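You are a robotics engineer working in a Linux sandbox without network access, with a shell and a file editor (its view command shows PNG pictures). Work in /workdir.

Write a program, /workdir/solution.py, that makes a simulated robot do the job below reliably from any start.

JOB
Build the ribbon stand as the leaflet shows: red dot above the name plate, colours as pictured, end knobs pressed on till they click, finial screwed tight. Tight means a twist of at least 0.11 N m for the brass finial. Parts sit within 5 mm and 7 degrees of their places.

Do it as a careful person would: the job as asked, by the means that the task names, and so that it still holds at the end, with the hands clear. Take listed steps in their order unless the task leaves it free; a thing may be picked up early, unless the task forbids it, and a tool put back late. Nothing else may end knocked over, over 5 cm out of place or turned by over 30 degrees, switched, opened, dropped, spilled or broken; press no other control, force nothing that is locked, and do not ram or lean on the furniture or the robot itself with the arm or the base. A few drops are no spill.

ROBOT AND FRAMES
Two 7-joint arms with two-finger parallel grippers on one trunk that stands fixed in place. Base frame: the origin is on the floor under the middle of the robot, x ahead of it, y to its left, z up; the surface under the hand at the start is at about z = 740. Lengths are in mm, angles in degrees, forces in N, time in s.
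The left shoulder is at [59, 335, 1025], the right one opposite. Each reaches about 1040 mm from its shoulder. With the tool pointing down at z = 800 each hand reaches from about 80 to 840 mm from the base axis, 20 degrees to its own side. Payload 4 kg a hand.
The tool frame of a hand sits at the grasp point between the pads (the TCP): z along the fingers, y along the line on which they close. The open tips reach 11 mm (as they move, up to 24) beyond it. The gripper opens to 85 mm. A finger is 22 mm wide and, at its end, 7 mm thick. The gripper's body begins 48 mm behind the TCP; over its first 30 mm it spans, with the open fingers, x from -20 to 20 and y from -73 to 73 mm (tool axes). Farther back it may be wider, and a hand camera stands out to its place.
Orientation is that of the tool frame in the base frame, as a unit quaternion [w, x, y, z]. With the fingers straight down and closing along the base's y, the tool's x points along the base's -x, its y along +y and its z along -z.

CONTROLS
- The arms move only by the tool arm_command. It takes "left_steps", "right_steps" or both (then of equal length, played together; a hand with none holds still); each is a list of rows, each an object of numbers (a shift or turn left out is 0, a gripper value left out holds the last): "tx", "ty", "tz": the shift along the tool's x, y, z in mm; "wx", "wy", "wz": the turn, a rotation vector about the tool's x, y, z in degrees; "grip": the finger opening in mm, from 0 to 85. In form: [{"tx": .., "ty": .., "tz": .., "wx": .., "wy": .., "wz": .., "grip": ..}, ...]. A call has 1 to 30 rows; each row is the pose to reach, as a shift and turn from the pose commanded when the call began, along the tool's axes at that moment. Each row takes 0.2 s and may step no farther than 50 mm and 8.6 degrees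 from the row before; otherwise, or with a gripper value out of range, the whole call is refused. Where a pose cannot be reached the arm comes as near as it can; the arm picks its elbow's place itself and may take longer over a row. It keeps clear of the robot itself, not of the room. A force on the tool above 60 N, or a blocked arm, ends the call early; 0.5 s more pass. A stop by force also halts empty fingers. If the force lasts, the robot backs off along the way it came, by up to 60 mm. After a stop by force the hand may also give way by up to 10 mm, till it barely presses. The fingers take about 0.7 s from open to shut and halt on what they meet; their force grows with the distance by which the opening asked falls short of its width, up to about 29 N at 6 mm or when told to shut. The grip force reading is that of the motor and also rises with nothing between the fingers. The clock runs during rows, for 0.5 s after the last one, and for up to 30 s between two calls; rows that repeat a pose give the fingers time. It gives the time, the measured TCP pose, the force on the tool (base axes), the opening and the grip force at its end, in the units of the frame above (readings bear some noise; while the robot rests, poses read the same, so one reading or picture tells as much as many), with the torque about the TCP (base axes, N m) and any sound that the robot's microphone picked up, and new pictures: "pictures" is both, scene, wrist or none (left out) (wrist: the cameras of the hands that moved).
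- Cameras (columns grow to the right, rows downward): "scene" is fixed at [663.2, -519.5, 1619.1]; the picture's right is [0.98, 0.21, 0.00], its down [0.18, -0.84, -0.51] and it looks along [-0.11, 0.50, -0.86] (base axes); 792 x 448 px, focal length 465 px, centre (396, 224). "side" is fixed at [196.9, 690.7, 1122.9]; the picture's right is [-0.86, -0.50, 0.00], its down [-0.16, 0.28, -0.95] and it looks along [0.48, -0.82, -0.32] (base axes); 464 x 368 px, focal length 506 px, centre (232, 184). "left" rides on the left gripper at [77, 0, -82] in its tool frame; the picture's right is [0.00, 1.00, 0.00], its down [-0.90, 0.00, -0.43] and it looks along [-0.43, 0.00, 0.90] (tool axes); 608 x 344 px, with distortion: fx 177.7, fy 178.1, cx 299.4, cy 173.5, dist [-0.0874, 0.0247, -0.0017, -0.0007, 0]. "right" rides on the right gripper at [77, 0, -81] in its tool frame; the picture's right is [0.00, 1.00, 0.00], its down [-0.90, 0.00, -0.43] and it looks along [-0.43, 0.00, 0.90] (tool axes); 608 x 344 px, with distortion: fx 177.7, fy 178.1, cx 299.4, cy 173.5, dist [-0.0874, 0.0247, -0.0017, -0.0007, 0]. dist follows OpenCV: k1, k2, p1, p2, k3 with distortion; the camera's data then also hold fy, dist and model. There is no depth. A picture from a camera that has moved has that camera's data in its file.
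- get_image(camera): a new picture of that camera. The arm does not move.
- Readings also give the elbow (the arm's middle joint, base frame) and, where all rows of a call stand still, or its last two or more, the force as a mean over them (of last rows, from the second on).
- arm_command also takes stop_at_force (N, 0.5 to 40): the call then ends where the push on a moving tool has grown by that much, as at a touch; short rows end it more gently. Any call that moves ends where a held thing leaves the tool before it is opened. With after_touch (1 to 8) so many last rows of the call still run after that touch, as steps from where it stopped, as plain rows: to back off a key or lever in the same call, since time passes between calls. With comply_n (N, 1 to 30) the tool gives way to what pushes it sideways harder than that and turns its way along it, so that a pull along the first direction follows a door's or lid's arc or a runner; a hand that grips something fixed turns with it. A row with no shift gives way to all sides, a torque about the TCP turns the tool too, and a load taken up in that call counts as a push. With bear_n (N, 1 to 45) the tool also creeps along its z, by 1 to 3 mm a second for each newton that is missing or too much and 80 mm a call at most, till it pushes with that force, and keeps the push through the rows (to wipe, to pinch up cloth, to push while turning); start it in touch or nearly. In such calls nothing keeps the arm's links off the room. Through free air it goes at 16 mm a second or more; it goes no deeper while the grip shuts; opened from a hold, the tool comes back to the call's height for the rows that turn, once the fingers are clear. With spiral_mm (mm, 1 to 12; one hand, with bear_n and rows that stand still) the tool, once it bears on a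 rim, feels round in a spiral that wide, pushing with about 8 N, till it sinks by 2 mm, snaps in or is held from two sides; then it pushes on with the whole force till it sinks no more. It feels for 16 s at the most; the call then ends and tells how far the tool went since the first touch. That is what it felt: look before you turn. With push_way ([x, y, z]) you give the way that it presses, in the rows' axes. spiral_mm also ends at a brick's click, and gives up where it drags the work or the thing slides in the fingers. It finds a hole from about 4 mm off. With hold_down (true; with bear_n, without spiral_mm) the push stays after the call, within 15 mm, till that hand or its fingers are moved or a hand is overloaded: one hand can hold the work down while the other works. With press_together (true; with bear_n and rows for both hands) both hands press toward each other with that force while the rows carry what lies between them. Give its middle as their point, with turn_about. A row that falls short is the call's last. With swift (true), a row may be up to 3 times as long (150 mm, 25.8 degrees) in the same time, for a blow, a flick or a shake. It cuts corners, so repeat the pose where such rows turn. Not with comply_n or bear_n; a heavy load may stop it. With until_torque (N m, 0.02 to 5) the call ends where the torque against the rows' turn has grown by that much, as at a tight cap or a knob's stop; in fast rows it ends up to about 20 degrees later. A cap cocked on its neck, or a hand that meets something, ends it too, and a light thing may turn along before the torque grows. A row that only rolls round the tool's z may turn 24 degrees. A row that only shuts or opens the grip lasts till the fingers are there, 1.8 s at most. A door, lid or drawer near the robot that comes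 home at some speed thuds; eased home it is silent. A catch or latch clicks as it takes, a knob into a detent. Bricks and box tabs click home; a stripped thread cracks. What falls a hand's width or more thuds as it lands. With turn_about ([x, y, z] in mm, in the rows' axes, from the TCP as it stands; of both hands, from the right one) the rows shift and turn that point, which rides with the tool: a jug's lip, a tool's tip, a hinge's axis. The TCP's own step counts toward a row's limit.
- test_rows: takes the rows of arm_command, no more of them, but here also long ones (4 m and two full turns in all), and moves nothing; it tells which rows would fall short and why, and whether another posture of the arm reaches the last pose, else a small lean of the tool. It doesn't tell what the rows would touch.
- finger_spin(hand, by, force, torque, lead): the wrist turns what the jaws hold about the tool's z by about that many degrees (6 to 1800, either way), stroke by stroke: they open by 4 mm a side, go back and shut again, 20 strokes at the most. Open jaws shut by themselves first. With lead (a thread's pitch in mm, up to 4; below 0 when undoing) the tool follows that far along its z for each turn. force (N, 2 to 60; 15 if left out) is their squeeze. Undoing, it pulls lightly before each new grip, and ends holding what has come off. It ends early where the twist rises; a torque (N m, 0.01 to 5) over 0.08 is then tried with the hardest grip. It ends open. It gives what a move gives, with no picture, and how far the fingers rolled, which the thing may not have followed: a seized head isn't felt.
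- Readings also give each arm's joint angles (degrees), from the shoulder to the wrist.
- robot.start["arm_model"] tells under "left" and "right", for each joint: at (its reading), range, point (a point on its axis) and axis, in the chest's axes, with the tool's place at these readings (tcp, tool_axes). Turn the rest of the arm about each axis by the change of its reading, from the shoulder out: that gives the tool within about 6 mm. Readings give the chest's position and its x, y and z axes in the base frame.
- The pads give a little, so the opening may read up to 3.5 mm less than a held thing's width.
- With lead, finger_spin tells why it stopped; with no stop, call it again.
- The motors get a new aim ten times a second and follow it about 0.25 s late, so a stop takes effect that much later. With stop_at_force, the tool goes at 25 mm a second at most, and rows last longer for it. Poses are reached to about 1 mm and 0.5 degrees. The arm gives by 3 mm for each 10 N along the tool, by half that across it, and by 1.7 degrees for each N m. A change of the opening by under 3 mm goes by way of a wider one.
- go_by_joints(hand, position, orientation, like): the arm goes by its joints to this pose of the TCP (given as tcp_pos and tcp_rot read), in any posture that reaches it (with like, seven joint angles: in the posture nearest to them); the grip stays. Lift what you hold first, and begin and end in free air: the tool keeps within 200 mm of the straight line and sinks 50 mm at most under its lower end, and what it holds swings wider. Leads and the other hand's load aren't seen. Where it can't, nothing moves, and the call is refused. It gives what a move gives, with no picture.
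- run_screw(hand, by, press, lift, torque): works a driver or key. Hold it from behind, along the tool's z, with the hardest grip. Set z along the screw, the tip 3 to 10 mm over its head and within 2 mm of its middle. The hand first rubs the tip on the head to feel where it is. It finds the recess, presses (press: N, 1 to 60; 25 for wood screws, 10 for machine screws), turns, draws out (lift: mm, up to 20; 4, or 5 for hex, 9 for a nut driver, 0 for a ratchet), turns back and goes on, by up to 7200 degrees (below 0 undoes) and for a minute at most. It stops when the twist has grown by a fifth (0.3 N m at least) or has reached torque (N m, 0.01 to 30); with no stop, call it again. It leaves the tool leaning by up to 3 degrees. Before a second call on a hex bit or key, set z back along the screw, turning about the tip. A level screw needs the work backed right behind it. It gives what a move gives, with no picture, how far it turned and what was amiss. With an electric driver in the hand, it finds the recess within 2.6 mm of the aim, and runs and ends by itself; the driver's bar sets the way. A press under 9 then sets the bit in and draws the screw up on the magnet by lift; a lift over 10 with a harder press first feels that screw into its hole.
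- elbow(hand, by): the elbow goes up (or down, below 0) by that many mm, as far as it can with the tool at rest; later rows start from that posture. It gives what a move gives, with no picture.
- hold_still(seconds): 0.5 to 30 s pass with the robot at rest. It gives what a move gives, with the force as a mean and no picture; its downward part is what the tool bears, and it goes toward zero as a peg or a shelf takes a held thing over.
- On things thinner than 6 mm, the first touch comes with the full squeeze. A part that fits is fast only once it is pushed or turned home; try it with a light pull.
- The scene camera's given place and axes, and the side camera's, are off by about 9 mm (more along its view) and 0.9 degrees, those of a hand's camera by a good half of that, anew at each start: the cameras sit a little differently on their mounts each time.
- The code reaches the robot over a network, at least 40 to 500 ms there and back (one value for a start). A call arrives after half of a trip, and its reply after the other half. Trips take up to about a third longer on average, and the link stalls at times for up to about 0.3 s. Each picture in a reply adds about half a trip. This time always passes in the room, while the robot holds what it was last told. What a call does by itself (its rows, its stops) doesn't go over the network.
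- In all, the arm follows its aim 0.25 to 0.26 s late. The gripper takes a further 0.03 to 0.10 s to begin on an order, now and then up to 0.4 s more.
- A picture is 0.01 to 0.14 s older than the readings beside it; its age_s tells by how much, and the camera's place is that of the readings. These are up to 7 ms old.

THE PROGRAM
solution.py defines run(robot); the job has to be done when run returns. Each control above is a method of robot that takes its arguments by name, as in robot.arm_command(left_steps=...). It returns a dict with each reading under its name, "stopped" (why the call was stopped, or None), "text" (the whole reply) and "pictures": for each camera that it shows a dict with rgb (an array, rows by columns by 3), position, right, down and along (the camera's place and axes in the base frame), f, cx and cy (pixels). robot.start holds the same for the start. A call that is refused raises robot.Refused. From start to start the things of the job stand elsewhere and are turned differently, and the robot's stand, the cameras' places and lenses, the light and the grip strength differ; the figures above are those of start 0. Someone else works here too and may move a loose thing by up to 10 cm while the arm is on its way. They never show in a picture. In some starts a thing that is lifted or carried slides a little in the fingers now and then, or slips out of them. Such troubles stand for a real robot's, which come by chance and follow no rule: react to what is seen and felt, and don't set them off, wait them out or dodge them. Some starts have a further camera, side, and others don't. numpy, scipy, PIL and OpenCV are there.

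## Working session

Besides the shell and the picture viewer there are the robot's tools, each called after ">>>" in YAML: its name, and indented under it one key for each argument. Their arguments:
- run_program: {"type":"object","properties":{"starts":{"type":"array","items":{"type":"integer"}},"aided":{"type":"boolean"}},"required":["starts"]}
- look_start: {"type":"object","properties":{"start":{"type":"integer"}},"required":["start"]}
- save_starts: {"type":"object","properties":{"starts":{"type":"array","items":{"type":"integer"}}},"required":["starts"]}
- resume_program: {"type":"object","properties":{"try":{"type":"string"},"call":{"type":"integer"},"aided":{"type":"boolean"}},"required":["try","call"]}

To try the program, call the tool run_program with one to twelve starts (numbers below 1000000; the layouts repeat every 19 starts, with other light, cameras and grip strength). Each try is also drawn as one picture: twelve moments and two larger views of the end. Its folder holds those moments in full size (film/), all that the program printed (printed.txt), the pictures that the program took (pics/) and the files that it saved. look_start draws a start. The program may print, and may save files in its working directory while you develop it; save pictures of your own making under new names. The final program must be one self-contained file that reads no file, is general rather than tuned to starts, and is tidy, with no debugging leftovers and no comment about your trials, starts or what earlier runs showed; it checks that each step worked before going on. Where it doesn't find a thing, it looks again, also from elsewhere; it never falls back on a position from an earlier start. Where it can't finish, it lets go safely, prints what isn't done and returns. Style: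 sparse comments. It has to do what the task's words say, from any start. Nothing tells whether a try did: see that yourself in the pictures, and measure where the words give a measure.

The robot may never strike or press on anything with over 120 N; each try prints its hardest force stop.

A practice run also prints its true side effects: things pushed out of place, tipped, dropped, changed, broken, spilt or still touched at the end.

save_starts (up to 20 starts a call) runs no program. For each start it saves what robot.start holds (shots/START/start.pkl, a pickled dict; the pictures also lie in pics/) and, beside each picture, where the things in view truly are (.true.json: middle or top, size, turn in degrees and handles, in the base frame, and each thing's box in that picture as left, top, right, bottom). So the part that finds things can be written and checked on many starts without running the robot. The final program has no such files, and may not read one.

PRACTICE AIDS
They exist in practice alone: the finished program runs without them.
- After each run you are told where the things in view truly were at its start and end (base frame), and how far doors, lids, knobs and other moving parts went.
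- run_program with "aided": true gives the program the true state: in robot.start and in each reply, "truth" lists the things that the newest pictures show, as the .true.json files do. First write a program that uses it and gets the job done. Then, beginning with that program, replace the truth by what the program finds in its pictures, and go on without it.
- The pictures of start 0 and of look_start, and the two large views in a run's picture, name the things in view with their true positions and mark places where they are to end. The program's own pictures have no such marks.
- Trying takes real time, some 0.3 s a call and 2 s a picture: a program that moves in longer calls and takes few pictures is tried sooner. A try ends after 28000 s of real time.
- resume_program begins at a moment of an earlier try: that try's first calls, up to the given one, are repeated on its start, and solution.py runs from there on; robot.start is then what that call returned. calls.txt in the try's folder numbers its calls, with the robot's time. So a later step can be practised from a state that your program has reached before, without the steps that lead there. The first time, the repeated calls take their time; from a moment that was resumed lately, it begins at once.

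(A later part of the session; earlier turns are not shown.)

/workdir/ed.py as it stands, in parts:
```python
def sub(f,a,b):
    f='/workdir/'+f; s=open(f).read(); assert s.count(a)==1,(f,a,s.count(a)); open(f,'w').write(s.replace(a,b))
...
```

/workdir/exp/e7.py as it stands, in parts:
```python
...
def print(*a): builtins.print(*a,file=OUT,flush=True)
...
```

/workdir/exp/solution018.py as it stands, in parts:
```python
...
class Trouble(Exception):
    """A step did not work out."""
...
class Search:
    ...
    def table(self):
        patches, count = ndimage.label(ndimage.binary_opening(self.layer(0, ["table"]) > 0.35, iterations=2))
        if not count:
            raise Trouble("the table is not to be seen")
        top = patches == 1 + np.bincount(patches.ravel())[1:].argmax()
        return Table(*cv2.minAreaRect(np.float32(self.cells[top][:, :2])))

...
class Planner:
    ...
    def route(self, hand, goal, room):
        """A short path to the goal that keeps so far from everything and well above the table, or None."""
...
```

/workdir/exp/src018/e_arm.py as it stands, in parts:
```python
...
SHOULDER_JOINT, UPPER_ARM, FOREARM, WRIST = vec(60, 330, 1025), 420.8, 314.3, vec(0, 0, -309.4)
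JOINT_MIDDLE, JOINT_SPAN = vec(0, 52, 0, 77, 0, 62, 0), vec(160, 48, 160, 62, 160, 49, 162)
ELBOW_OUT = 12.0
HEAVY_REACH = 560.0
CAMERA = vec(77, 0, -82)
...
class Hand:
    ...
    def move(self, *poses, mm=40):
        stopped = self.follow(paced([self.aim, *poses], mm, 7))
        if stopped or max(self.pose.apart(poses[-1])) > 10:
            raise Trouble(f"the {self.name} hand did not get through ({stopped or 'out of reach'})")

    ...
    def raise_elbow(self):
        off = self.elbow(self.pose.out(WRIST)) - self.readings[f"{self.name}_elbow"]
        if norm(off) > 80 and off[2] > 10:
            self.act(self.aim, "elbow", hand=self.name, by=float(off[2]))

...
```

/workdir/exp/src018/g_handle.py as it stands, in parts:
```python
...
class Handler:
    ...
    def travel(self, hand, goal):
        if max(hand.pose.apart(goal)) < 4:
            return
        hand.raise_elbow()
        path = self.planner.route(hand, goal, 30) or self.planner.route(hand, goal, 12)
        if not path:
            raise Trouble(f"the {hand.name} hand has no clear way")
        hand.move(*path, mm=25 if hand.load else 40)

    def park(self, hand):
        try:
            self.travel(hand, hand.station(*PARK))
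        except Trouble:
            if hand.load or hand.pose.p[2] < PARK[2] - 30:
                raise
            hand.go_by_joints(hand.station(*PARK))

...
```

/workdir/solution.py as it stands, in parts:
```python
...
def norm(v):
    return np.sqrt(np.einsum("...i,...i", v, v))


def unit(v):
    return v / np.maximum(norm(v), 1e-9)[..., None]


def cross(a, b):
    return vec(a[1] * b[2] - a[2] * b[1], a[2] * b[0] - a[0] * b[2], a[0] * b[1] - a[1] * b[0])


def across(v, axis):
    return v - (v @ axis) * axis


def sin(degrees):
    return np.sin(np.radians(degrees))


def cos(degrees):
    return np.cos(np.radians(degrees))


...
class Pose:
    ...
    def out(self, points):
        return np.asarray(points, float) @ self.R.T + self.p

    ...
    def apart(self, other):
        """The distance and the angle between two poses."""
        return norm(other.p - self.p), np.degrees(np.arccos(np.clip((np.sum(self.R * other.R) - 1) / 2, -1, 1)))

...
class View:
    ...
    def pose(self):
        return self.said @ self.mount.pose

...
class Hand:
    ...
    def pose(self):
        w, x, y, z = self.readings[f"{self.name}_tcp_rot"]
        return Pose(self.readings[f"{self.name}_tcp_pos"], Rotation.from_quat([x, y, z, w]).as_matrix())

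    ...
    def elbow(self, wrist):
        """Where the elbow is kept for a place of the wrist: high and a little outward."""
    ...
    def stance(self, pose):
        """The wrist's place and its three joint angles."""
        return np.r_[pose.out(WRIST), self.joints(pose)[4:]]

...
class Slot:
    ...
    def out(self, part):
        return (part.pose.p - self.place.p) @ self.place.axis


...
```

```bash
cd /workdir && cat src/h_job.py && cat devwrap.py && cat lg.sh
```

```text
# ---------------------------------------------------------------- the job

class Slot:
    """A part's seat on its host; the part slides in by lead, and stays by itself within safe of the seat."""

    def __init__(self, name, shape, host, seat, lead=0.0, safe=0.0, colour=None):
        self.name, self.shape, self.host, self.seat = name, shape, host, seat
        self.lead, self.safe, self.colour = lead, safe, colour
        self.part, self.fast, self.done = None, False, False

    @property
    def pose(self):
        """The seat on the host as that was last seen."""
        return self.host.part.pose @ self.seat

    @property
    def place(self):
        """The seat as the leaflet has it."""
        return self.host.place @ self.seat if self.host else self.part.pose

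    @property
    def thread(self):
        return THREAD if self.shape is FINIAL and not self.fast else 0.0

    @property
    def at_rest(self):
        if self.shape is ARM:
            return self.pose @ Pose().turned(turn(PLAY * self.seat.axis[0] * Y), TENON / 2 * Z)
        return self.pose @ Pose(self.thread * Z)

    @property
    def rock(self):
        """How far the post, loose in its socket, gives way to a push here."""
        return sin(PLAY) * (self.place.p[2] - TABLE - PLATE) * norm(self.place.axis[:2])

    def in_line(self, out):
        """The part's pose on its way in, so far out from the seat; it allows for half of the post's rocking."""
        place = self.place
        R = turn(PLAY / 2 * cross(place.axis, Z)) @ place.R
        mouth = self.pose.out(self.lead * Z) + 0.6 * (self.shape is ARM) * Z
        return Pose(mouth + (out - self.lead) * R[:, 2], R)

    def out(self, part):
        return (part.pose.p - self.place.p) @ self.place.axis


class Builder(Handler):
    def __init__(self, robot):
        super().__init__(robot)
        self.foot = Slot("foot", FOOT, None, None)
        self.post = Slot("post", POST, self.foot, Pose(PLATE * Z), SOCKET - PLATE, 15)
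        self.finial = Slot("finial", FINIAL, self.post, Pose(POST_TOP * Z), POST.length - POST_TOP, 8)
        arms, spools, knobs = [], [], []
        for colour, side, height in PEGS:
            hole = Pose((side * (20 - TENON), 0, height), turn(side * 90 * Y))
            arms.append(Slot(f"arm for the {colour} spool", ARM, self.post, hole, TENON, 20))
            spools.append(Slot(f"{colour} spool", SPOOL, arms[-1], Pose(35 * Z), ARM.length - 35, 15, colour))
            knobs.append(Slot(f"knob for the {colour} spool", KNOB, arms[-1], Pose(72 * Z), ARM.length - 72, 5))
        self.slots = [self.foot, self.post, self.finial, *arms[::-1], *spools, *knobs]

    # ---- watching the stand

    def front(self):
        """The level direction from the stand's broad side toward the robot."""
        side = self.foot.part.pose.R[:, 1]
        return -np.sign(side[0]) * side

    def watch(self, hand, slot, tool):
        """Brings the free hand's camera to where it sees the slot from the side; gives the hands that see it."""
        ways = [distance * (cos(up) * turn(hand.side * aside * Z) @ self.front() + sin(up) * Z)
                for up, aside, distance in ((25, 0, 210), (25, 18, 210), (38, 0, 220), (38, 18, 220), (38, 10, 270),
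                                            (50, 15, 250), (38, 35, 250), (55, 35, 290))]
        pose = self.planner.vantage(hand.other, slot.in_line(slot.lead + 10).p, ways,
                                    np.vstack([hand.balls(), hand.balls(tool, 85)]))
        if not pose:
            return [hand]
        if hand.other.opening < 80:
            hand.other.grip(85)
        self.travel(hand.other, pose)
        return [hand, hand.other]

    def side_views(self, target):
        return self.close_views(target, heading(self.front()) + vec(-18, 18), 25)

    def check_stand(self, views):
        for slot in self.slots[1:]:
            if slot.part:
                slot.part.pose = slot.at_rest
        if not self.scene.confirm(self.foot.part, freedoms((X, Y), (Z,), 2, 0.5), views):
            raise Lost(self.foot.part, "is not where it was")

    def check_seat(self, slot, views, outs=(0,)):
        """Fits a part with its riders within its play, from these places along its way in; tells whether it shows."""
        things = self.scene.riders(slot.part)
        others = self.scene.besides(*things)
        x, y, z = slot.part.pose.R.T
        play = np.hstack([freedoms((x, y), (x, y), 0.5, 1, 25 * z), freedoms((z,), (), 2)])
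        rated = []
        for out in outs:
            trials = [thing.at(thing.pose.shifted(out * z)) for thing in things]
            fit([(trials, play)], views, others, (4, 3, 2, 1.5))
            hits, count = np.sum([evidence(trial, views, others + trials) for trial in trials], 0)
            if hits > 0.28 * max(count, 20):
                rated.append((hits / max(count, 20), trials))
        if rated:
            for thing, trial in zip(things, max(rated, key=lambda rating: rating[0])[1]):
                thing.pose = trial.pose
        return bool(rated)

    def check_host(self, slot, views):
        """Makes sure that what a part goes onto is all there."""
        self.check_stand(views)
        if slot.host.shape is ARM and not self.check_seat(slot.host, views):
            slot.host.done = False
        for other in self.slots[1:self.slots.index(slot)]:
            if other is self.post or (other.shape is SPOOL and other.host is slot.host):
                other.done = not self.scene.gone(other.part, views)
            if not other.done:
                raise Trouble(f"the {other.name} is not seen in its place")

    def vacate(self, slot):
        for other in self.slots:
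            if other.host is slot:
                self.vacate(other)
        slot.part, slot.fast, slot.done = None, False, False

    def sits(self, slot, views, slack):
        """Whether a part is seen in its seat, and is fast there if it has to be."""
        part = slot.part
        for again in (False, True):
            views = self.side_views(part.middle) if again else views
            self.check_stand(views)
            if self.check_seat(slot, views, np.arange(-5 * (slot.shape is SPOOL), slot.safe + 1, 5)):
                return abs(slot.out(part)) < slack and (slot.fast or slot.shape not in (FINIAL, KNOB))
        self.scene.lose(part)
        self.vacate(slot)
        raise Lost(part, "did not stay on")

    def inspect(self):
        """Looks the finished stand over; tells whether all is well."""
        views = [view for side in (-50, 50) for view in self.side_views(self.post.pose.out((side, 0, DOT)))]
        for slot in self.slots:
            if slot.shape in (FINIAL, SPOOL, KNOB):
                self.check_stand(views)
                slot.done = self.check_seat(slot, views, (-5, 0, 5)) and abs(slot.out(slot.part)) < 3.5
        return all(slot.done for slot in self.slots)

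    # ---- the steps

    def place_foot(self):
        foot = self.scene.one(FOOT)
        for pose in self.planner.site():
            if pose is foot.pose:
                break
            move = self.planner.carry(foot, foot.pose, pose)
            if move:
                self.shift_part(move)
                break
        self.foot.part = foot

    def fetch(self, slot):
        """Picks up a part for a slot, by way of the table if one hand cannot do it in one go."""
        used = [other.part for other in self.slots]
        hosts = [slot.host.part] if slot.host.shape is ARM else []
        parts = [part for part in self.scene.all(slot.shape) if part not in used and part.colour == slot.colour]
        if not parts:
            raise Trouble("no such part is to be seen")
        shoulder = SHOULDER_JOINT * (1, np.sign(slot.pose.axis[1]), 1)
        parts.sort(key=lambda part: norm(part.middle - shoulder) - norm(part.middle - shoulder * (1, -1, 1)) / 2)
        for _ in range(4):
            moves = (self.planner.carry(part, part.pose, slot.place, slot.place.axis, hosts) for part in parts)
            move = next(filter(None, moves), None)
            if move:
                self.pick_up(move)
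                return move
            move = next(filter(None, (self.planner.relay(part, slot.place, hosts) for part in parts)), None)
            if move:
                self.shift_part(move)
                continue
            move = next(filter(None, map(self.planner.extraction, parts + self.scene.neighbours(parts[0]))), None)
            if not move:
                break
            self.pick_up(move)
            self.put_aside(move.hand)
        raise Trouble("no hand can bring it")

    def push_home(self, hand, slot):
        """Slides the held part in, gently, since the stand tips; tells whether it would now stay by itself."""
        way = slot.in_line(0).axis
        end = 0 if slot.shape is SPOOL else slot.thread - slot.rock
        for attempt, force in enumerate((4, 4, 5)):
            if attempt:
                hand.wiggle(-way)
            hand.slide((end - slot.out(hand.load) - (0.5 if slot.shape is SPOOL else 14)) * way, force)
            slot.fast = slot.fast or (slot.shape is KNOB and ("snap" in hand.sounds or "click" in hand.sounds))
            if slot.fast or (slot.shape is not KNOB and slot.out(hand.load) - end < 2.5):
                return True
        return slot.out(hand.load) - end < slot.safe

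    def release(self, move, slot):
        move.hand.let_go(move.grip.opening)
        slot.part, move.part.host, move.part.pose = move.part, slot.host.part, slot.at_rest
        move.hand.shift(HOVER * slot.place.axis, 10)

    def offer(self, hand, slot, like):
        """Tries to slide the held part in; tells whether it has to be let go there."""
        hand.sounds = ""
        try:
            hand.move(hand.tool_for(slot.in_line(slot.lead + 18), like), mm=8)
            hand.feel(hand.tool_for(slot.in_line(slot.lead + 5), like), 4, 3)
            return self.push_home(hand, slot) \
                or hand.slide((slot.lead + 15 - slot.out(hand.load)) * slot.place.axis, 3)
        except Dropped:
            return True

    def mount(self, slot):
        """Brings a part to its slot and leaves it there; gives views of it."""
        move = self.fetch(slot)
        hand = move.hand
        off_axis = across(move.put.out(CAMERA) - slot.place.p, slot.place.axis)
        peek = -unit(off_axis) * 35 * (norm(off_axis) < 50)
        waiting = hand.tool_for(slot.in_line(slot.lead + 25), move.put).shifted(peek)
        self.travel(hand, waiting)
        eyes = self.watch(hand, slot, move.put)
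        hand.grip(0)
        for _ in range(3):
            views = [self.look(eye) for eye in eyes]
            hand.check_load()
            self.check_host(slot, views)
            if not self.check_hold(hand, views):
                raise Trouble("it is not seen in the fingers")
            if self.offer(hand, slot, move.put):
                self.release(move, slot)
                return [self.look(eye) for eye in eyes]
            hand.move(waiting, mm=10)
        raise Trouble("it does not go on")

    def press_again(self, slot):
        part, way = slot.part, slot.place.axis
        move = self.planner.carry(part, part.pose, part.pose, way, [slot.host.part] if slot.host.shape is ARM else [])
        if not move:
            raise Trouble("no hand can get at it")
        hand = move.hand
        self.park(hand.other)
        self.travel(hand, move.put.shifted(HOVER * way))
        hand.grip(move.grip.opening)
        self.grasp(hand, part, move.grip, move.put, way)
        with contextlib.suppress(Trouble):
            hand.grip(0)
            if slot.shape is ARM:
                hand.move(hand.tool_for(slot.in_line(slot.out(part)), hand.aim))
            self.push_home(hand, slot)
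        self.release(move, slot)

    def screw_finial(self):
        finial, grip = self.finial.part, GRIPS[FINIAL][0]
        seat = self.finial.in_line(self.finial.out(finial))
        options = [(cost + np.dot(hand.pose.apart(tool), (1 / 300, 1 / 200)), hand, tool) for hand in self.hands
                   for cost, tool in zip(self.planner.visit_costs(hand, grip, finial, seat, Z), grip.tools(seat))]
        _, hand, tool = min(options, key=lambda option: option[0])
        self.park(hand.other)
        self.travel(hand, tool.shifted(HOVER * Z))
        hand.grip(grip.opening)
        stopped = None
        if not hand.feel(tool, 6, 4.5):
            if self.finial.fast:
                self.finial.fast = False
                hand.spin(-180)
            stopped = next(filter(None, (hand.spin(720, torque=0.2) for _ in range(5))), None)
        self.finial.fast = "rose to the torque" in (stopped or "")
        hand.grip(grip.opening)
        hand.shift(HOVER * Z, 10)

    def do(self, slot):
        if slot is self.foot:
            return self.place_foot()
        views = self.side_views(slot.part.middle) if slot.part else self.mount(slot)
        slacks = [4, 3.2, 2.5]
        while not self.sits(slot, views, slacks.pop()):
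            if not slacks:
                raise Trouble("it does not go home")
            if slot is self.finial:
                self.screw_finial()
            else:
                self.press_again(slot)
            views = self.side_views(slot.part.middle)

    def next_slot(self):
        return next((slot for slot in self.slots if not slot.done), None)

    def build(self):
        self.begin()
        tries, trouble = collections.Counter(), None
        while max(tries.values(), default=0) < 8:
            slot = self.next_slot()
            tries[slot] += 1
            try:
                if trouble:
                    self.recover(trouble)
                    trouble = None
                if slot:
                    self.do(slot)
                    slot.done = True
                elif self.inspect():
                    return
            except Trouble as new:
                trouble = new
                print(f"At the {slot.name if slot else 'last look'}: {trouble}.")

    def recover(self, trouble):
        if isinstance(trouble, Dropped):
            self.scene.lose(trouble.thing)
        for hand in self.hands:
            if hand.load:
                self.put_aside(hand)
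        self.review(trouble.thing)

    def leave(self):
        for hand in sorted(self.hands, key=lambda hand: not hand.load):
            for _ in range(3):
                try:
                    if hand.load:
                        self.put_aside(hand)
                    self.park(hand)
                    break
                except Trouble as trouble:
                    print(f"While leaving: {trouble}.")


def run(robot):
    builder = Builder(robot)
    try:
        builder.build()
    except Exception as error:
        print(f"Stopped: {error}.")
    builder.leave()
    undone = [slot.name for slot in builder.slots if not slot.done]
    print(f"Not done: {', '.join(undone)}." if undone else "The ribbon stand is built.")


# ================================================================ development only
import pickle, traceback, time, inspect
_run = run
_DROP = 0
_SH = {'iron foot': 'foot', 'wooden post': 'post', 'spool arm': 'arm', 'ribbon spool': 'spool', 'end knob': 'knob', 'finial': 'finial', 'arm holder': 'holder', 'leaflet': 'leaflet'}
np.set_printoptions(precision=1, suppress=True, linewidth=250)


class _Spy:
    def __init__(s, robot):
        s.r, s.start, s.Refused = robot, robot.start, robot.Refused
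        s.n, s.calls, s.looks, s.truth, s.f = 0, [], [], robot.start.get('truth') or [], open('dev.txt', 'w')
        s.clock, s.b, s.known = 0, None, {}
        s.dice = np.random.default_rng(int(robot.start['left_tcp_pos'][0] * 10))

    def say(s, *a):
        print('%4d %6.1f' % (s.n, s.clock), *a, file=s.f, flush=True)

    def true(s, thing):
        L = [t for t in s.truth if any(k in t['name'] and v == thing.shape.name for k, v in _SH.items())]
        if not L: return ''
        t = min(L, key=lambda t: norm(vec(*t['centre']) - thing.middle))
        return 'ERR %s yaw %s/%.1f tilt %s/%.1f' % (thing.middle - t['centre'], t['yaw'], heading(thing.pose.R[:, 0]), t['tilt'], angle(thing.pose.axis, Z))

    def __getattr__(s, name):
        def call(**k):
            s.n += 1
            if name == 'arm_command' and _DROP:
                h = 'left' if 'left_steps' in k else 'right'; H = s.b.hands[h == 'right']
                if H.load and H.load.shape is not FOOT and 'travel' in [f.function for f in inspect.stack(0)] and s.dice.random() < _DROP * len(k[h + '_steps']) / 40 * (1.6 if H.load.shape in (POST, FINIAL) else 1):
                    rows = k[h + '_steps']; cut = s.dice.integers(len(rows)); rows = [dict(r) for r in rows[:min(cut + 2, 26)]]
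                    rows[max(len(rows) - 2, 0)]['grip'] = min(H.width + 10, 85)
                    rows += [dict(rows[-1], grip=min(H.width + 10, 85))] * 2 + [dict(rows[-1], grip=float(H.asked))] * 2
                    k[h + '_steps'] = rows; s.say('DEVDROP', H.load)
            try: rep = getattr(s.r, name)(**k)
            except s.r.Refused as e:
                s.say('REFUSED', name, e); raise
            s.truth = rep.get('truth') or s.truth
            s.clock = rep.get('clock', s.clock)
            slim = {a: b for a, b in rep.items() if a != 'pictures'}
            slim['pictures'] = {c: {a: b for a, b in p.items() if a != 'rgb'} for c, p in (rep.get('pictures') or {}).items()}
            s.calls.append((name, k, slim))
            h = k.get('hand') or k.get('camera') or ('left' if 'left_steps' in k else 'right')
            who = '<'.join([f.function for f in inspect.stack(0)[1:] if f.function not in ('call', 'act', 'follow', 'w', '<listcomp>')][:3])
            ex = [x for x in rep['text'].split('\n') if not x.startswith(('left_', 'right_', 'clock', 'chest')) and 'allow a turn' not in x and not x.startswith('stopped')]
            if name == 'get_image': s.say('  pic', h, who, '#%d' % len(s.looks))
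            else:
                H = s.b.hands[h == 'right']; extra = ''
                w, x, y, z = rep[h + '_tcp_rot']; P = Pose(rep[h + '_tcp_pos'], Rotation.from_quat([x, y, z, w]).as_matrix())
                if name == 'arm_command':
                    r = k[h + '_steps'][-1]
                    aim = H.aim @ Pose([r.get(a, 0) for a in ('tx', 'ty', 'tz')], turn([r.get(a, 0) for a in ('wx', 'wy', 'wz')]))
                    extra = 'n%d off %s %.1f' % (len(k[h + '_steps']), P.p - aim.p, aim.apart(P)[1])
                s.say('  ', h[0], who, P.p, extra, 'el %.0f' % norm(H.elbow(P.out(WRIST)) - rep[h + '_elbow']), 'F', vec(*rep[h + '_contact_force']), 'w', rep[h + '_grip_width'], (rep['stopped'] or '').replace('the force on the tool changed by as much as was asked', 'FSTOP').replace('stopped in ', '').split('; the commanded')[0], ex or '')
                if H.load and name == 'arm_command' and 'move' in who: s.say('     load', s.true(H.load.at(P @ H.hold)))
            return rep
        return call


def run(robot):
    spy = _Spy(robot)

    def hook(cls, name, before=None, after=None):
        old = getattr(cls, name)
        def w(self, *a, **k):
            memo = before(self, *a, **k) if before else None
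            r = old(self, *a, **k)
            if after: after(self, r, memo, *a, **k)
            return r
        setattr(cls, name, w)

    def snap(b, r, memo, hand):
        T = b.scene.things
        spy.looks.append(dict(n=spy.n, call=len(spy.calls) - 1, hand=hand.name, truth=spy.truth,
                              readings={a: v for a, v in hand.readings.items() if a not in ('pictures', 'truth', 'arm_model', 'text')},
                              things=[(t.shape.name, t.pose.p, t.pose.R, t.colour) for t in T],
                              table=(b.scene.table.pose.p, b.scene.table.half, heading(b.scene.table.pose.R[:, 0])),
                              hosts=[T.index(t.host) if t.host else None for t in T], fast=[s.fast for s in b.slots], missing=[(t.shape.name, t.pose.p, t.pose.R, t.colour) for t in b.scene.missing], slots=[T.index(s.part) if s.part else None for s in b.slots],
                              hands=[(T.index(h.load) if h.load else None, h.mount.pose.p, h.mount.pose.R, h.mount.lever) for h in b.hands]))
    hook(Builder, '__init__', after=lambda b, *a: setattr(spy, 'b', b))
    hook(Builder, 'look', after=snap)
    hook(Builder, 'do', lambda b, slot: spy.say('=====', slot.name))
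    hook(Builder, 'pick_up', lambda b, m: spy.say('PICK', m.part, m.hand.name, 'grip', GRIPS[m.part.shape].index(m.grip) if m.grip in GRIPS[m.part.shape] else 'PINCH w%d out %s tool %s' % (m.grip.width, m.out, m.pick.axis), m.part.pose.p))
    hook(Scene, 'confirm', lambda S, t, *a, **k: t.pose,
         lambda S, r, old, t, free, views, *a, **k: (not r or len(views) < 4) and spy.say('confirm', t, r, 'agree %.2f/%d' % (agreement(t, views, S.things), evidence(t, views, S.things)[1]), 'moved %.1f %.1f' % old.apart(t.pose), spy.true(t)))
    hook(Builder, 'check_seat', after=lambda b, r, m, slot, views, *a: spy.say('seat', slot.name, r, 'agree %.2f/%d' % (agreement(slot.part, views, b.scene.things), evidence(slot.part, views, b.scene.things)[1]), 'out %.1f' % slot.out(slot.part), spy.true(slot.part)))
    hook(Builder, 'refind', after=lambda b, r, m, t, views: spy.say('REFIND', t, r, t.middle, t.pose.axis, spy.true(t)))
    hook(Builder, 'press_again', lambda b, slot: spy.say('AGAIN', slot.name))
    hook(Builder, 'check_hold', lambda b, hand, views: hand.load.pose,
         lambda b, r, old, hand, views: spy.say('hold', hand.load, 'agree %.2f/%d' % (agreement(hand.load, views, b.scene.things), evidence(hand.load, views, b.scene.things)[1]), 'moved %.1f %.1f' % old.apart(hand.load.pose), spy.true(hand.load)))
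    old_build = Builder.build
    def build(b):
        try: old_build(b)
        except Exception:
            traceback.print_exc(); spy.say('CRASH', traceback.format_exc()); raise
    Builder.build = build
    old_init = Trouble.__init__
    def init(self, *a):
        old_init(self, *a); spy.say('TROUBLE', *a)
    Trouble.__init__ = init
    try:
        _run(spy)
    except Exception:
        traceback.print_exc(); spy.say(traceback.format_exc())
    finally:
        print('calls %d clock %.0f cpu %.0f' % (spy.n, spy.clock, time.process_time()))
        pickle.dump((spy.calls, spy.looks), open('log.pkl', 'wb'))
# usage: lg.sh run pattern from to
awk -v a=${3:-0} -v b=${4:-9999} '$1>=a && $1<=b' runs/$1/dev.txt | grep -E "$2" | sed -E 's/ \((left|right) hand\)//; s/  +/ /g; s/\[ /[/g' | cut -d' ' -f2,4- | cut -c1-${W:-170}
```

```bash
cd /workdir && ls runs | tail -40 | tr '\n' ' '; cat > el.py <<'EOF'
import glob,pickle,sys,numpy as np
import solution as S
for d in sorted(glob.glob('runs/%s'%sys.argv[1])):
    c,l=pickle.load(open(d+'/log.pkl','rb'))
    p,half,yaw=l[-1]['table']
    u=np.array([-np.sin(np.radians(yaw)),np.cos(np.radians(yaw)),0])
    print(d,np.round(p),np.round(half),round(yaw,1))
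    R={}
    last={}
    for n,(name,k,r) in enumerate(c):
        R.update(r)
        if 'left_elbow' not in R or 'right_elbow' not in R: continue
        for h in ('left','right'):
            H=S.Hand(None,R,h)
            e=np.array(R[h+'_elbow']); pe=H.elbow(H.pose.out(S.WRIST))
            m=half[1]-H.side*(e-p)@u; mp=half[1]-H.side*(pe-p)@u
            if m<float(sys.argv[2]) and (h not in last or np.linalg.norm(e-last[h])>3):
                print(n,name,h,len(k.get(h+'_steps',[])),'tcp',np.round(H.pose.p),'wr',np.round(H.pose.out(S.WRIST)),'el',np.round(e),'plan',np.round(pe),'m %.0f %.0f'%(m,mp), 'prev',np.round(last.get(h,e)))
            last[h]=e
EOF
python3 el.py '019_*' 25 | cut -c1-200
```

```text
016_start16 016_start17 016_start3 016_start4 016_start7 016_start9 017_start10 017_start11 017_start12 017_start13 017_start15 017_start16 017_start17 017_start18 017_start2 017_start4 017_start7 017_start8 018_start100 018_start101 018_start102 018_start103 018_start104 018_start105 018_start106 018_start107 018_start108 018_start109 018_start110 018_start111 019_start100 019_start111 019_start112 019_start113 019_start114 019_start115 019_start116 019_start117 019_start118 019_start119 runs/019_start100 [587.  22. 740.] [347. 647.] 0.2
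281 arm_command right 23 tcp [ 364. -326.  832.] wr [ 406. -476. 1099.] el [ 199. -658. 1250.] plan [ 248. -477. 1371.] m -33 148 prev [ 230. -182. 1382.]
283 arm_command right 4 tcp [ 364. -324.  811.] wr [ 405. -473. 1079.] el [ 206. -660. 1237.] plan [ 264. -483. 1360.] m -35 143 prev [ 199. -658. 1250.]
284 arm_command right 11 tcp [ 365. -326.  767.] wr [ 405. -473. 1036.] el [ 232. -666. 1217.] plan [ 297. -496. 1331.] m -41 129 prev [ 206. -660. 1237.]
285 arm_command right 2 tcp [ 364. -323.  767.] wr [ 403. -472. 1035.] el [ 229. -665. 1215.] plan [ 297. -496. 1330.] m -40 129 prev [ 232. -666. 1217.]
286 arm_command right 11 tcp [ 364. -320.  779.] wr [ 403. -468. 1047.] el [ 226. -663. 1219.] plan [ 289. -490. 1339.] m -37 135 prev [ 229. -665. 1215.]
287 arm_command right 3 tcp [ 365. -326.  768.] wr [ 403. -472. 1039.] el [ 228. -665. 1215.] plan [ 295. -495. 1333.] m -39 130 prev [ 226. -663. 1219.]
289 arm_command right 7 tcp [ 363. -320.  780.] wr [ 404. -469. 1048.] el [ 226. -661. 1220.] plan [ 289. -491. 1339.] m -36 135 prev [ 228. -665. 1215.]
runs/019_start111 [686.  22. 740.] [346. 646.] 0.0
177 arm_command right 4 tcp [ 464. -380.  810.] wr [ 424. -529. 1079.] el [ 218. -607. 1302.] plan [ 262. -510. 1347.] m 17 114 prev [ 206. -598. 1316.]
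178 arm_command right 10 tcp [ 465. -377.  767.] wr [ 425. -526. 1036.] el [ 242. -618. 1271.] plan [ 291. -523. 1319.] m 6 101 prev [ 218. -607. 1302.]
runs/019_start112 [638. -28. 740.] [346. 644.] 0.0
runs/019_start113 [686. -76. 740.] [346. 648.] 0.0
runs/019_start114 [683. -27. 740.] [344. 647.] -0.2
runs/019_start115 [588.  22. 740.] [348. 646.] 0.0
375 arm_command right 23 tcp [ 427. -288.  831.] wr [ 428. -443. 1098.] el [ 241. -613. 1277.] plan [ 267. -459. 1368.] m 11 165 prev [ 248. -123. 1342.]
377 arm_command right 4 tcp [ 426. -288.  810.] wr [ 425. -442. 1078.] el [ 246. -614. 1272.] plan [ 281. -464. 1357.] m 10 160 prev [ 241. -613. 1277.]
378 arm_command right 10 tcp [ 426. -288.  766.] wr [ 425. -442. 1034.] el [ 273. -616. 1244.] plan [ 315. -474. 1327.] m 8 150 prev [ 246. -614. 1272.]
380 arm_command right 11 tcp [ 426. -288.  831.] wr [ 425. -442. 1099.] el [ 233. -617. 1283.] plan [ 265. -458. 1370.] m 7 166 prev [ 273. -616. 1244.]
runs/019_start116 [686. -28. 740.] [346. 644.] 0.0
runs/019_start117 [588. -79. 740.] [347. 648.] 0.2
265 arm_command left 7 tcp [526. 124. 972.] wr [ 527.  388. 1132.] el [ 309.  588. 1247.] plan [ 307.  417. 1354.] m -20 151 prev [ 254.  526. 1340.]
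270 arm_command left 7 tcp [526. 118. 936.] wr [ 529.  383. 1095.] el [ 327.  591. 1220.] plan [ 330.  418. 1336.] m -23 150 prev [ 308.  586. 1248.]
271 arm_command left 5 tcp [527. 106. 936.] wr [ 530.  371. 1095.] el [ 334.  581. 1219.] plan [ 332.  411. 1336.] m -13 157 prev [ 327.  591. 1220.]
272 arm_command left 29 tcp [527.  82. 938.] wr [ 530.  347. 1096.] el [ 343.  570. 1221.] plan [ 334.  397. 1337.] m -2 171 prev [ 334.  581. 1219.]
273 arm_command left 28 tcp [526.  54. 937.] wr [ 529.  320. 1096.] el [ 357.  546. 1225.] plan [ 338.  381. 1337.] m 22 187 prev [ 343.  570. 1221.]
277 arm_command left 9 tcp [528. 118. 937.] wr [ 531.  383. 1095.] el [ 328.  586. 1225.] plan [ 330.  417. 1335.] m -18 151 prev [ 356.  545. 1223.]
runs/019_start118 [638.  22. 740.] [346. 646.] 0.0
runs/019_start119 [590.  24. 740.] [346. 648.] 0.0
```

```bash
cd /workdir && cat > el2.py <<'EOF'
import glob,pickle,sys,numpy as np
import solution as S
def swivel(H,e):
    w=H.pose.out(S.WRIST)
    reach=H.mirror@w-S.SHOULDER_JOINT; way=S.unit(reach); up=S.unit(S.across(S.Z,way))
    a=H.mirror@e-S.SHOULDER_JOINT
    return np.degrees(np.arctan2(a@np.cross(up,way),a@up))
rows=[];els=[]
for d in sorted(glob.glob('runs/%s'%sys.argv[1])):
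    c,l=pickle.load(open(d+'/log.pkl','rb'))
    R={};last={}
    for n,(name,k,r) in enumerate(c):
        R.update(r)
        if 'left_elbow' not in R or 'right_elbow' not in R: continue
        h=k.get('hand') or ('left' if 'left_steps' in k else 'right' if 'right_steps' in k else None)
        if not h: continue
        H=S.Hand(None,R,h); e=np.array(R[h+'_elbow']); s=swivel(H,e)
        if h in last:
            if name=='arm_command': rows.append((len(k[h+'_steps']),last[h][0],s,np.linalg.norm(H.pose.out(S.WRIST)-last[h][1]),H.pose.apart(last[h][2])[1]))
            if name=='elbow': els.append((k['by'],last[h][0],s,e[2]-last[h][3][2],r['clock']-clock,H.pose.apart(last[h][2])[0]))
        last[h]=(s,H.pose.out(S.WRIST),H.pose,e); clock=r['clock']
rows=np.array(rows);els=np.array(els)
np.set_printoptions(precision=1,suppress=True,linewidth=200)
print('swivel pct',np.percentile(rows[:,2],[0,1,5,25,50,75,95,99,100]))
big=rows[(rows[:,3]>100)|(rows[:,4]>30)]
print(len(big),'dswivel pct',np.percentile(big[:,2]-big[:,1],[0,1,5,25,50,75,95,99,100]))
print('per row',np.percentile((big[:,2]-big[:,1])/big[:,0],[0,1,5,25,50,75,95,99,100]))
print(len(els));print(els[:25])
EOF
python3 el2.py '019_*'
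```

```text
swivel pct [-26.5 -19.9 -10.    1.2   8.3  22.   46.8  55.6  62.4]
1043 dswivel pct [-26.9 -24.  -19.8  -8.4   2.5  14.5  26.8  36.   41.2]
per row [-2.2 -1.4 -1.  -0.5  0.2  0.9  1.5  3.3  3.5]
140
[[ 75.5  58.2  20.1  69.1   2.6   0.1]
 [ 78.7  58.5  16.7  72.3   2.7   0.1]
 [ 45.9  34.7  16.2  38.7   1.7   0.2]
 [ 67.3  41.4  11.8  66.9   2.8   0.5]
 [119.5  54.   16.2 112.9   3.    0.9]
 [ 33.7  33.5  15.9  28.4   1.8   0.1]
 [ 36.3  33.9  15.9  28.9   1.6   0.8]
 [104.   51.3  16.4  98.9   3.2   0.2]
 [ 85.   47.   14.   82.1   2.4   0.4]
 [113.4  54.3  16.4 110.4   3.3   0.8]
 [ 81.2  59.8  17.5  78.9   2.8   0.5]
 [ 80.5  59.5  19.8  76.5   2.7   0.4]
 [ 40.8  34.5  13.8  35.8   2.1   0.9]
 [ 37.3  32.2  14.1  33.8   1.8   0.3]
 [ 44.7  34.5  15.6  43.4   2.    0.3]
 [ 34.4  30.2  13.3  31.8   1.6   0.1]
 [ 59.   42.3  14.9  57.    2.7   0.2]
 [ 37.8  31.7  16.2  33.    1.6   0.1]
 [ 48.5  36.5  15.3  44.8   1.9   0.4]
 [ 60.1  49.8  19.1  54.8   2.5   0.5]
 [ 56.1  38.8  13.4  54.3   2.3   0.5]
 [ 59.9  41.2  16.5  57.6   2.3   0.8]
 [ 53.8  57.4  19.6  50.5   2.4   0.7]
 [ 80.1  59.5  17.7  78.3   2.9   0.4]
 [ 78.3  58.4  20.5  69.6   2.6   0.3]]
```

```bash
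cd /workdir && grep -n -A62 "^class Table" src/*.py | cut -d- -f3- | cut -c1-150; grep -n -A16 "def clearance" src/d_find.py
```

```text
src/d_find.py:150:class Table:
    def __init__(self, middle, size, yaw):
        if abs(wrap(yaw, 180)) > 45:
            size = size[::-1]
        self.pose, self.half = Pose((*middle, TABLE), turn(wrap(yaw, 90) * Z)), vec(*size) / 2

    @property
    def bounds(self):
        reach = np.abs(self.pose.R[:2, :2]) @ self.half + 30
        return self.pose.p[:2] - reach, self.pose.p[:2] + reach

    def inside(self, points):
        """How far within the table's edge the points are."""
        return (self.half - np.abs(self.pose.into(points)[..., :2])).min(-1)

    def room(self, points):
        """How far the points are from what stands behind and beside the table."""
        local = self.pose.into(points)
        return np.minimum(self.half[0] - local[..., 0], self.half[1] - np.abs(local[..., 1]))

    def spots(self, step, margin):
        xs, ys = (np.arange(margin - half, half - margin, step) for half in self.half)
        return self.pose.out(grid(xs, ys, [0]))


class Scene:
    """Where everything is."""
    KIT = ((LEAFLET, 1), (HOLDER, 1), (POST, 1), (FOOT, 1), (SPOOL, 4), (KNOB, 4), (FINIAL, 1))

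    def __init__(self):
        self.table, self.things, self.missing = Table((520, 0), (280, 1040), 0), [], []

    def all(self, shape):
        return [thing for thing in self.things if thing.shape is shape]

    def one(self, shape):
        return self.all(shape)[0]

    def besides(self, *things):
        return [thing for thing in self.things if thing not in things]

    def loose(self):
        return [thing for thing in self.things if thing.host is None]

    def neighbours(self, thing):
        """The small loose parts close to a thing, the nearest first."""
        gaps = {other: thing.distance(other.balls[:, :3]).min() for other in self.loose() if other.shape.round}
        return [other for other in sorted(gaps, key=gaps.get) if other is not thing and gaps[other] < 25]

    def riders(self, thing):
        """A thing and all that it carries."""
        return [thing] + [rider for other in self.things if other.host is thing for rider in self.riders(other)]

    def lose(self, thing):
        for rider in self.riders(thing):
            rider.host = None
            self.things.remove(rider)
            self.missing.append(rider)

    def confirm(self, thing, free, views, reaches=(5, 3, 2, 1.5)):
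        """Refits a thing with its riders; if they are not there, leaves them and says so."""
        things = self.riders(thing)
        before = [rider.pose for rider in things]
308:    def clearance(self, balls, ignoring=()):
309-        """Each ball's distance from the things, the walls and the robot's shoulders."""
310-        points, radii = balls[:, :3], balls[:, 3]
311-        gaps = np.minimum(norm(np.maximum(np.abs(points) - SHOULDER_JOINT, (0, -np.inf, 0))) - 80 - radii, 60)
312-        if self.things:
313-            gaps = np.minimum(gaps, self.table.room(points) - radii)
314-        for thing in self.besides(*ignoring):
315-            near = norm(points - thing.middle) < thing.shape.bulk + radii + gaps
316-            if near.any():
317-                gaps[near] = np.minimum(gaps[near], thing.distance(points[near]) - radii[near])
318-        return gaps
319-
320-
```

```bash
cd /workdir && cat > el3.py <<'EOF'
import glob,pickle,sys,numpy as np
import solution as S
def swivel(H,e):
    w=H.pose.out(S.WRIST)
    reach=H.mirror@w-S.SHOULDER_JOINT; way=S.unit(reach); up=S.unit(S.across(S.Z,way))
    a=H.mirror@e-S.SHOULDER_JOINT
    return np.degrees(np.arctan2(a@np.cross(up,way),a@up))
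rows=[];M=[]
for d in sorted(sum((glob.glob('runs/%s_*'%a) for a in sys.argv[1].split(',')),[])):
    c,l=pickle.load(open(d+'/log.pkl','rb'))
    if 'table' not in l[-1]: continue
    p,half,yaw=l[-1]['table']
    R={};last={}
    for n,(name,k,r) in enumerate(c):
        R.update(r)
        if 'left_elbow' not in R or 'right_elbow' not in R: continue
        h=k.get('hand') or ('left' if 'left_steps' in k else 'right' if 'right_steps' in k else None)
        if not h: continue
        H=S.Hand(None,R,h); e=np.array(R[h+'_elbow']); s=swivel(H,e); st=H.stance(H.pose)
        M.append((half[1]-H.side*(H.elbow(st[:3])-p)[1],half[1]-H.side*(e-p)[1],s))
        if h in last and name=='arm_command': rows.append((s-last[h][0],*((st-last[h][1])*[1,H.side,1,1,1,1])))
        last[h]=(s,st)
rows=np.array(rows);M=np.array(M)
np.set_printoptions(precision=3,suppress=True,linewidth=200)
L=np.linalg.norm(rows[:,1:]*S.STRIDE,axis=1); b=L>100
print('per 100 units',np.percentile(100*rows[b,0]/L[b],[0,1,5,50,95,99,100]))
co=np.linalg.lstsq(rows[b,1:],rows[b,0],rcond=None)[0];print(co,np.std(rows[b,0]),np.std(rows[b,0]-rows[b,1:]@co))
print('L',np.percentile(L[b],[5,25,50,75,95,100]))
print('planned margin',np.percentile(M[:,0],[0,.1,1,5,50]),'true',np.percentile(M[:,1],[0,.1,1,5,50]),'swivel',np.percentile(M[:,2],[0,1,50,99,100]))
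EOF
python3 el3.py 015,016,017,019
```

```text
Traceback (most recent call last):
  File "/workdir/el3.py", line 10, in <module>
    c,l=pickle.load(open(d+'/log.pkl','rb'))
                    ~~~~^^^^^^^^^^^^^^^^^^^
FileNotFoundError: [Errno 2] No such file or directory: 'runs/015_start5/log.pkl'
```

```bash
cd /workdir && sed -i "s#glob.glob('runs/%s_\*'%a)#[x[:-8] for x in glob.glob('runs/%s_*/log.pkl'%a)]#" el3.py && python3 el3.py 015,016,017,019
```

```text
per 100 units [-10.826  -8.204  -5.758   0.374   7.565  11.01   26.972]
[ 0.008 -0.034 -0.018 -0.095 -0.102  0.13 ] 16.195043611151494 8.984814900113555
L [148.057 310.596 454.528 570.406 708.683 981.354]
planned margin [ 61.708  96.86  135.4   171.579 295.   ] true [-42.052 -19.806  64.888 132.9   314.3  ] swivel [-51.599 -22.918   8.985  57.939  74.179]
```

```bash
cd /workdir && grep -n "left the tool" runs/01[5-9]_*/dev.txt | grep -v TROUBLE | sed -E 's/  +/ /g' | awk -F'w ' '{split($1,a,":"); print a[1], a[2], substr($NF,1,40)}' | head -40; n=$(grep "did not get through" runs/019_start115/dev.txt | awk '{print $1}' | head -1); W=200 sh lg.sh 019_start115 . $((n-4)) $((n+8))
```

```text
runs/016_start3/dev.txt 299 8 (right hand): the held thing left the 
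runs/016_start4/dev.txt 63 15 (left hand): the held thing left the 
runs/016_start7/dev.txt 376 1 (left hand): the held thing left the t
runs/017_start10/dev.txt 330 11 (right hand): the held thing left the
runs/017_start15/dev.txt 92 10 (right hand): the held thing left the
runs/017_start4/dev.txt 559 8 (left hand): the held thing left the t
runs/017_start7/dev.txt 446 11 (right hand): the held thing left the
runs/017_start7/dev.txt 576 10 (left hand): the held thing left the 
runs/019_start100/dev.txt 526 10 (left hand): the held thing left the 
runs/019_start111/dev.txt 447 11 (right hand): the held thing left the
runs/019_start113/dev.txt 268 7 (right hand): the held thing left the 
runs/019_start115/dev.txt 92 12 (right hand): the held thing left the
runs/019_start115/dev.txt 125 9 (right hand): the held thing left the 
runs/019_start115/dev.txt 161 1 (right hand): the held thing left the 
runs/019_start115/dev.txt 443 12 (left hand): the held thing left the 
runs/019_start115/dev.txt 606 11 (left hand): the held thing left the 
runs/019_start115/dev.txt 673 11 (right hand): the held thing left the
125 r grip<grasp<pick_up [458.3 -171.5 770.9] n2 off [0. -0.2 0. ] 0.3 el 124 F [-0.6 -0.6 -0.4] w 30.1 
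126 r pick_up<fetch<mount [458.4 -171.2 835.9] n11 off [0.1 0.2 0. ] 0.1 el 121 F [0.5 -0.3 -1. ] w 30.1 
127 r raise_elbow<travel<mount [458.5 -171. 835.7] el 20 F [-0.2 -0.8 -0.9] w 30.1 
128 r move<travel<mount [376.6 14.4 1016.4] n30 off [-0.4 0.6 0. ] 0.3 el 93 F [0.2 0.8 -0.6] w 25.2 ['heard: thud']
128 load ERR [49.2 65.6 247.3] yaw -61.0/141.8 tilt 71/18.6
128 TROUBLE the finial slipped out of the fingers
129 r move<travel<park [376.9 14.4 1015.1] n21 off [-13.1 484.4 -94.9] 125.2 el 93 F [-0.1 -0.3 -0.7] w 25.2 row 1: the held thing left the tool 
129 TROUBLE the right hand did not get through (stopped in row 1: the held thing left the tool; the commanded pose is now the measured one)
130 r move<travel<park [390.6 -470.5 1111.4] n21 off [0.6 -0.5 1.4] 0.1 el 62 F [0.5 -0.6 -0.2] w 25.2 
131 l move<travel<look_from [464.5 151.2 1075.8] n16 off [0.6 -0.3 -1.2] 0.1 el 35 F [-0.2 -0.5 0. ] w 85.3 
132 pic left look<look<look_from #35
133 l move<travel<look_from [445. 172. 1076.2] n19 off [1.1 0.5 -0.8] 0.4 el 13 F [1. 0.5 0.3] w 85.3 
134 pic left look<look<look_from #36
135 l move<travel<park [389.3 470.2 1110.5] n10 off [-0.7 0.2 0.5] 0.5 el 29 F [0.1 -0.7 0.7] w 85.3 
136 r move<travel<look_from [465.1 -209.2 1078.1] n16 off [1.2 -0.7 1.1] 0.1 el 54 F [-0.3 -0.2 0.9] w 25.2 
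137 r grip<look_from<survey [465. -209.2 1078.3] n2 off [0.5 -0.4 0.8] 0.1 el 54 F [-0.1 -0.6 -0.5] w 85.3 
```

```bash
cd /workdir && python3 - <<'EOF'
from ed import sub
sub('src/g_handle.py','''        hand.raise_elbow()
        path = self.planner.route(hand, goal, 30) or self.planner.route(hand, goal, 12)
        if not path:
            raise Trouble(f"the {hand.name} hand has no clear way")
        hand.move(*path, mm=25 if hand.load else 40)
''','''        hand.raise_elbow()
        path = self.planner.route(hand, goal, 30) or self.planner.route(hand, goal, 12)
        if not path:
            raise Trouble(f"the {hand.name} hand has no clear way")
        while path:
            # The elbow may swing out on the way, so each leg ends before it could reach a wall.
            room = self.scene.table.room(np.array([hand.elbow(pose.out(WRIST)) for pose in path]))
            safe = room > ELBOW_SLACK + ELBOW_DRIFT * np.arange(len(path))
            count = max(np.argmin([*safe, False]), 6)
            hand.move(*path[:count], mm=25 if hand.load else 40)
            hand.raise_elbow()
            path = path[count:]
''')
sub('src/e_arm.py','ELBOW_OUT = 12.0\n','ELBOW_OUT, ELBOW_SLACK, ELBOW_DRIFT = 12.0, 60.0, 9.0\n')
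sub('src/e_arm.py','if norm(off) > 80 and off[2] > 10:','if norm(off) > ELBOW_SLACK and off[2] > 10:')
EOF
sh build.sh dev; cat mock.py | head -80
```

```text
1999 solution.py
from dev import *
import json
class Mock:
    class Refused(Exception): pass
    def __init__(s,k):
        s.start=pickle.load(open(f'shots/{k}/start.pkl','rb')); s.r={k:v for k,v in s.start.items() if k!='pictures'}
        T={}
        for f in glob.glob(f'shots/{k}/pics/*.true.json'):
            j=json.load(open(f))
            for t in (j if isinstance(j,list) else j['things']): T[t['name'],tuple(t['centre'])]=t
        s.P={h:tcp(s.r,h) for h in('left','right')}; s.t=0; s.calls=0; s.pics=0; s.log=[]
    def put(s,h,p):
        s.P[h]=p; q=Rotation.from_matrix(p.R).as_quat(); s.r[h+'_tcp_pos']=p.p; s.r[h+'_tcp_rot']=[q[3],*q[:3]]
        s.r[h+'_elbow']=s.b.hands[h=='right'].elbow(p.out(WRIST))
    def rep(s,stopped=None): s.calls+=1; return {**s.r,'stopped':stopped,'text':'heard: snap'}
    def arm_command(s,left_steps=None,right_steps=None,stop_at_force=None,**k):
        h='left' if left_steps else 'right'; rows=left_steps or right_steps; p0=s.P[h]; s.t+=.2*len(rows)+.8
        for r in rows:
            s.put(h,p0@Pose([r.get(k,0) for k in('tx','ty','tz')],turn([r.get(k,0) for k in('wx','wy','wz')])))
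            if 'grip' in r: s.r[h+'_grip_width']=s.width if r['grip'] in(0,getattr(s,'width',0)-4) else r['grip']
            H=s.b.hands[h=='right']
            if stop_at_force and H.load and H.load.at(s.P[h]@H.hold).balls[:,2].min()<739.5: return s.rep('force')
        return s.rep()
    def go_by_joints(s,hand,position,orientation,like):
        s.put(hand,tcp({'a_tcp_pos':position,'a_tcp_rot':orientation},'a')); s.t+=6; return s.rep()
    def finger_spin(s,**k): return s.rep('the twist at the wrist rose to the torque asked for')
    def hold_still(s,**k): return s.rep()
def scenes():
    try: return pickle.load(open('scenes.pkl','rb'))
    except Exception: pass
    out={}
    for d in SETS:
        V,T,m,lf=dataset(d); S=Scene()
        for v in V: S.balance(v)
        S.take_stock(V); out[int(d[-2:])%19]=(S.table.pose.p,S.table.half,[(t.shape.name,t.pose.p,t.pose.R,t.colour) for t in S.things])
    pickle.dump(out,open('scenes.pkl','wb')); return out
BY={s.name:s for s in(FOOT,POST,HOLDER,LEAFLET,ARM,SPOOL,KNOB,FINIAL)}
class B(Builder):
    def look(s,hand): hand.robot.pics+=1; return None
    def check_seat(s,*a): return True
    def check_hold(s,*a): return True
    def pick_up(s,m):
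        r=m.hand.robot; r.width=m.grip.width
        r.log.append('%s%s%d'%(m.hand.name[0].upper(),m.part.shape.name[:2],GRIPS[m.part.shape].index(m.grip))); super().pick_up(m)
    def set_down(s,hand,goal,like):
        hand.robot.log.append('v'+('(%d,%d,%d)'%(*goal.p[:2],heading(goal.R[:,0])) if hand.load.shape is FOOT else '')); return super().set_down(hand,goal,like)
    def watch(s,hand,slot,tool):
        ok=super().watch(hand,slot,tool); d=hand.other.pose.out(CAMERA)-slot.pose.out((0,0,slot.lead+10))
        if len(ok)<2 or d[2]>150 : hand.robot.log.append('w%d'%(90-bearing(d)[1]) if len(ok)>1 else 'NOWATCH')
        return ok
def play(k,change=None):
    r=Mock(k); b=r.b=B(r); p,half,things=scenes()[k]
    def stock(v):
        b.scene.table=Table(p[:2],2*half,0); b.scene.things=[Thing(BY[n],Pose(p,R),c) for n,p,R,c in things]
        for t in b.scene.all(ARM): t.host=b.scene.one(HOLDER)
        if change: change(b)
    b.scene.confirm=lambda *a:True; b.scene.gone=lambda *a:False
    b.scene.take_stock=stock
    t0=time.process_time(); b.build(); b.leave()
    print(k,'OK' if all(s.done for s in b.slots) else 'FAIL','cpu %.0f sim %.0f calls %d pics %d'%(time.process_time()-t0,r.t,r.calls,r.pics),' '.join(r.log),flush=True)
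if __name__=='__main__':
    for k in ([int(a) for a in sys.argv[2:]] or sorted(scenes())[int(sys.argv[1])::2]): play(k)
```

```bash
cd /workdir && (timeout 280 python3 mock.py 0 5 | cut -c1-90 & timeout 280 python3 mock.py 0 12 | cut -c1-90; wait); tail -3 solution.py | cut -c1-80
```

```text
12 OK cpu 11 sim 854 calls 310 pics 86 Lpo0 Rfi0 Rar0 Lar0 Rar0 Lar0 Lsp1 Rsp0 Lsp0 Rsp0 L
5 OK cpu 12 sim 903 calls 326 pics 89 Lfo0 v(487,16,-90) Rpo0 Lfi0 Rar0 Lar0 Rar0 Lar0 Lsp
    finally:
        print('calls %d clock %.0f cpu %.0f' % (spy.n, spy.clock, time.process_t
        pickle.dump((spy.calls, spy.looks), open('log.pkl', 'wb'))
```

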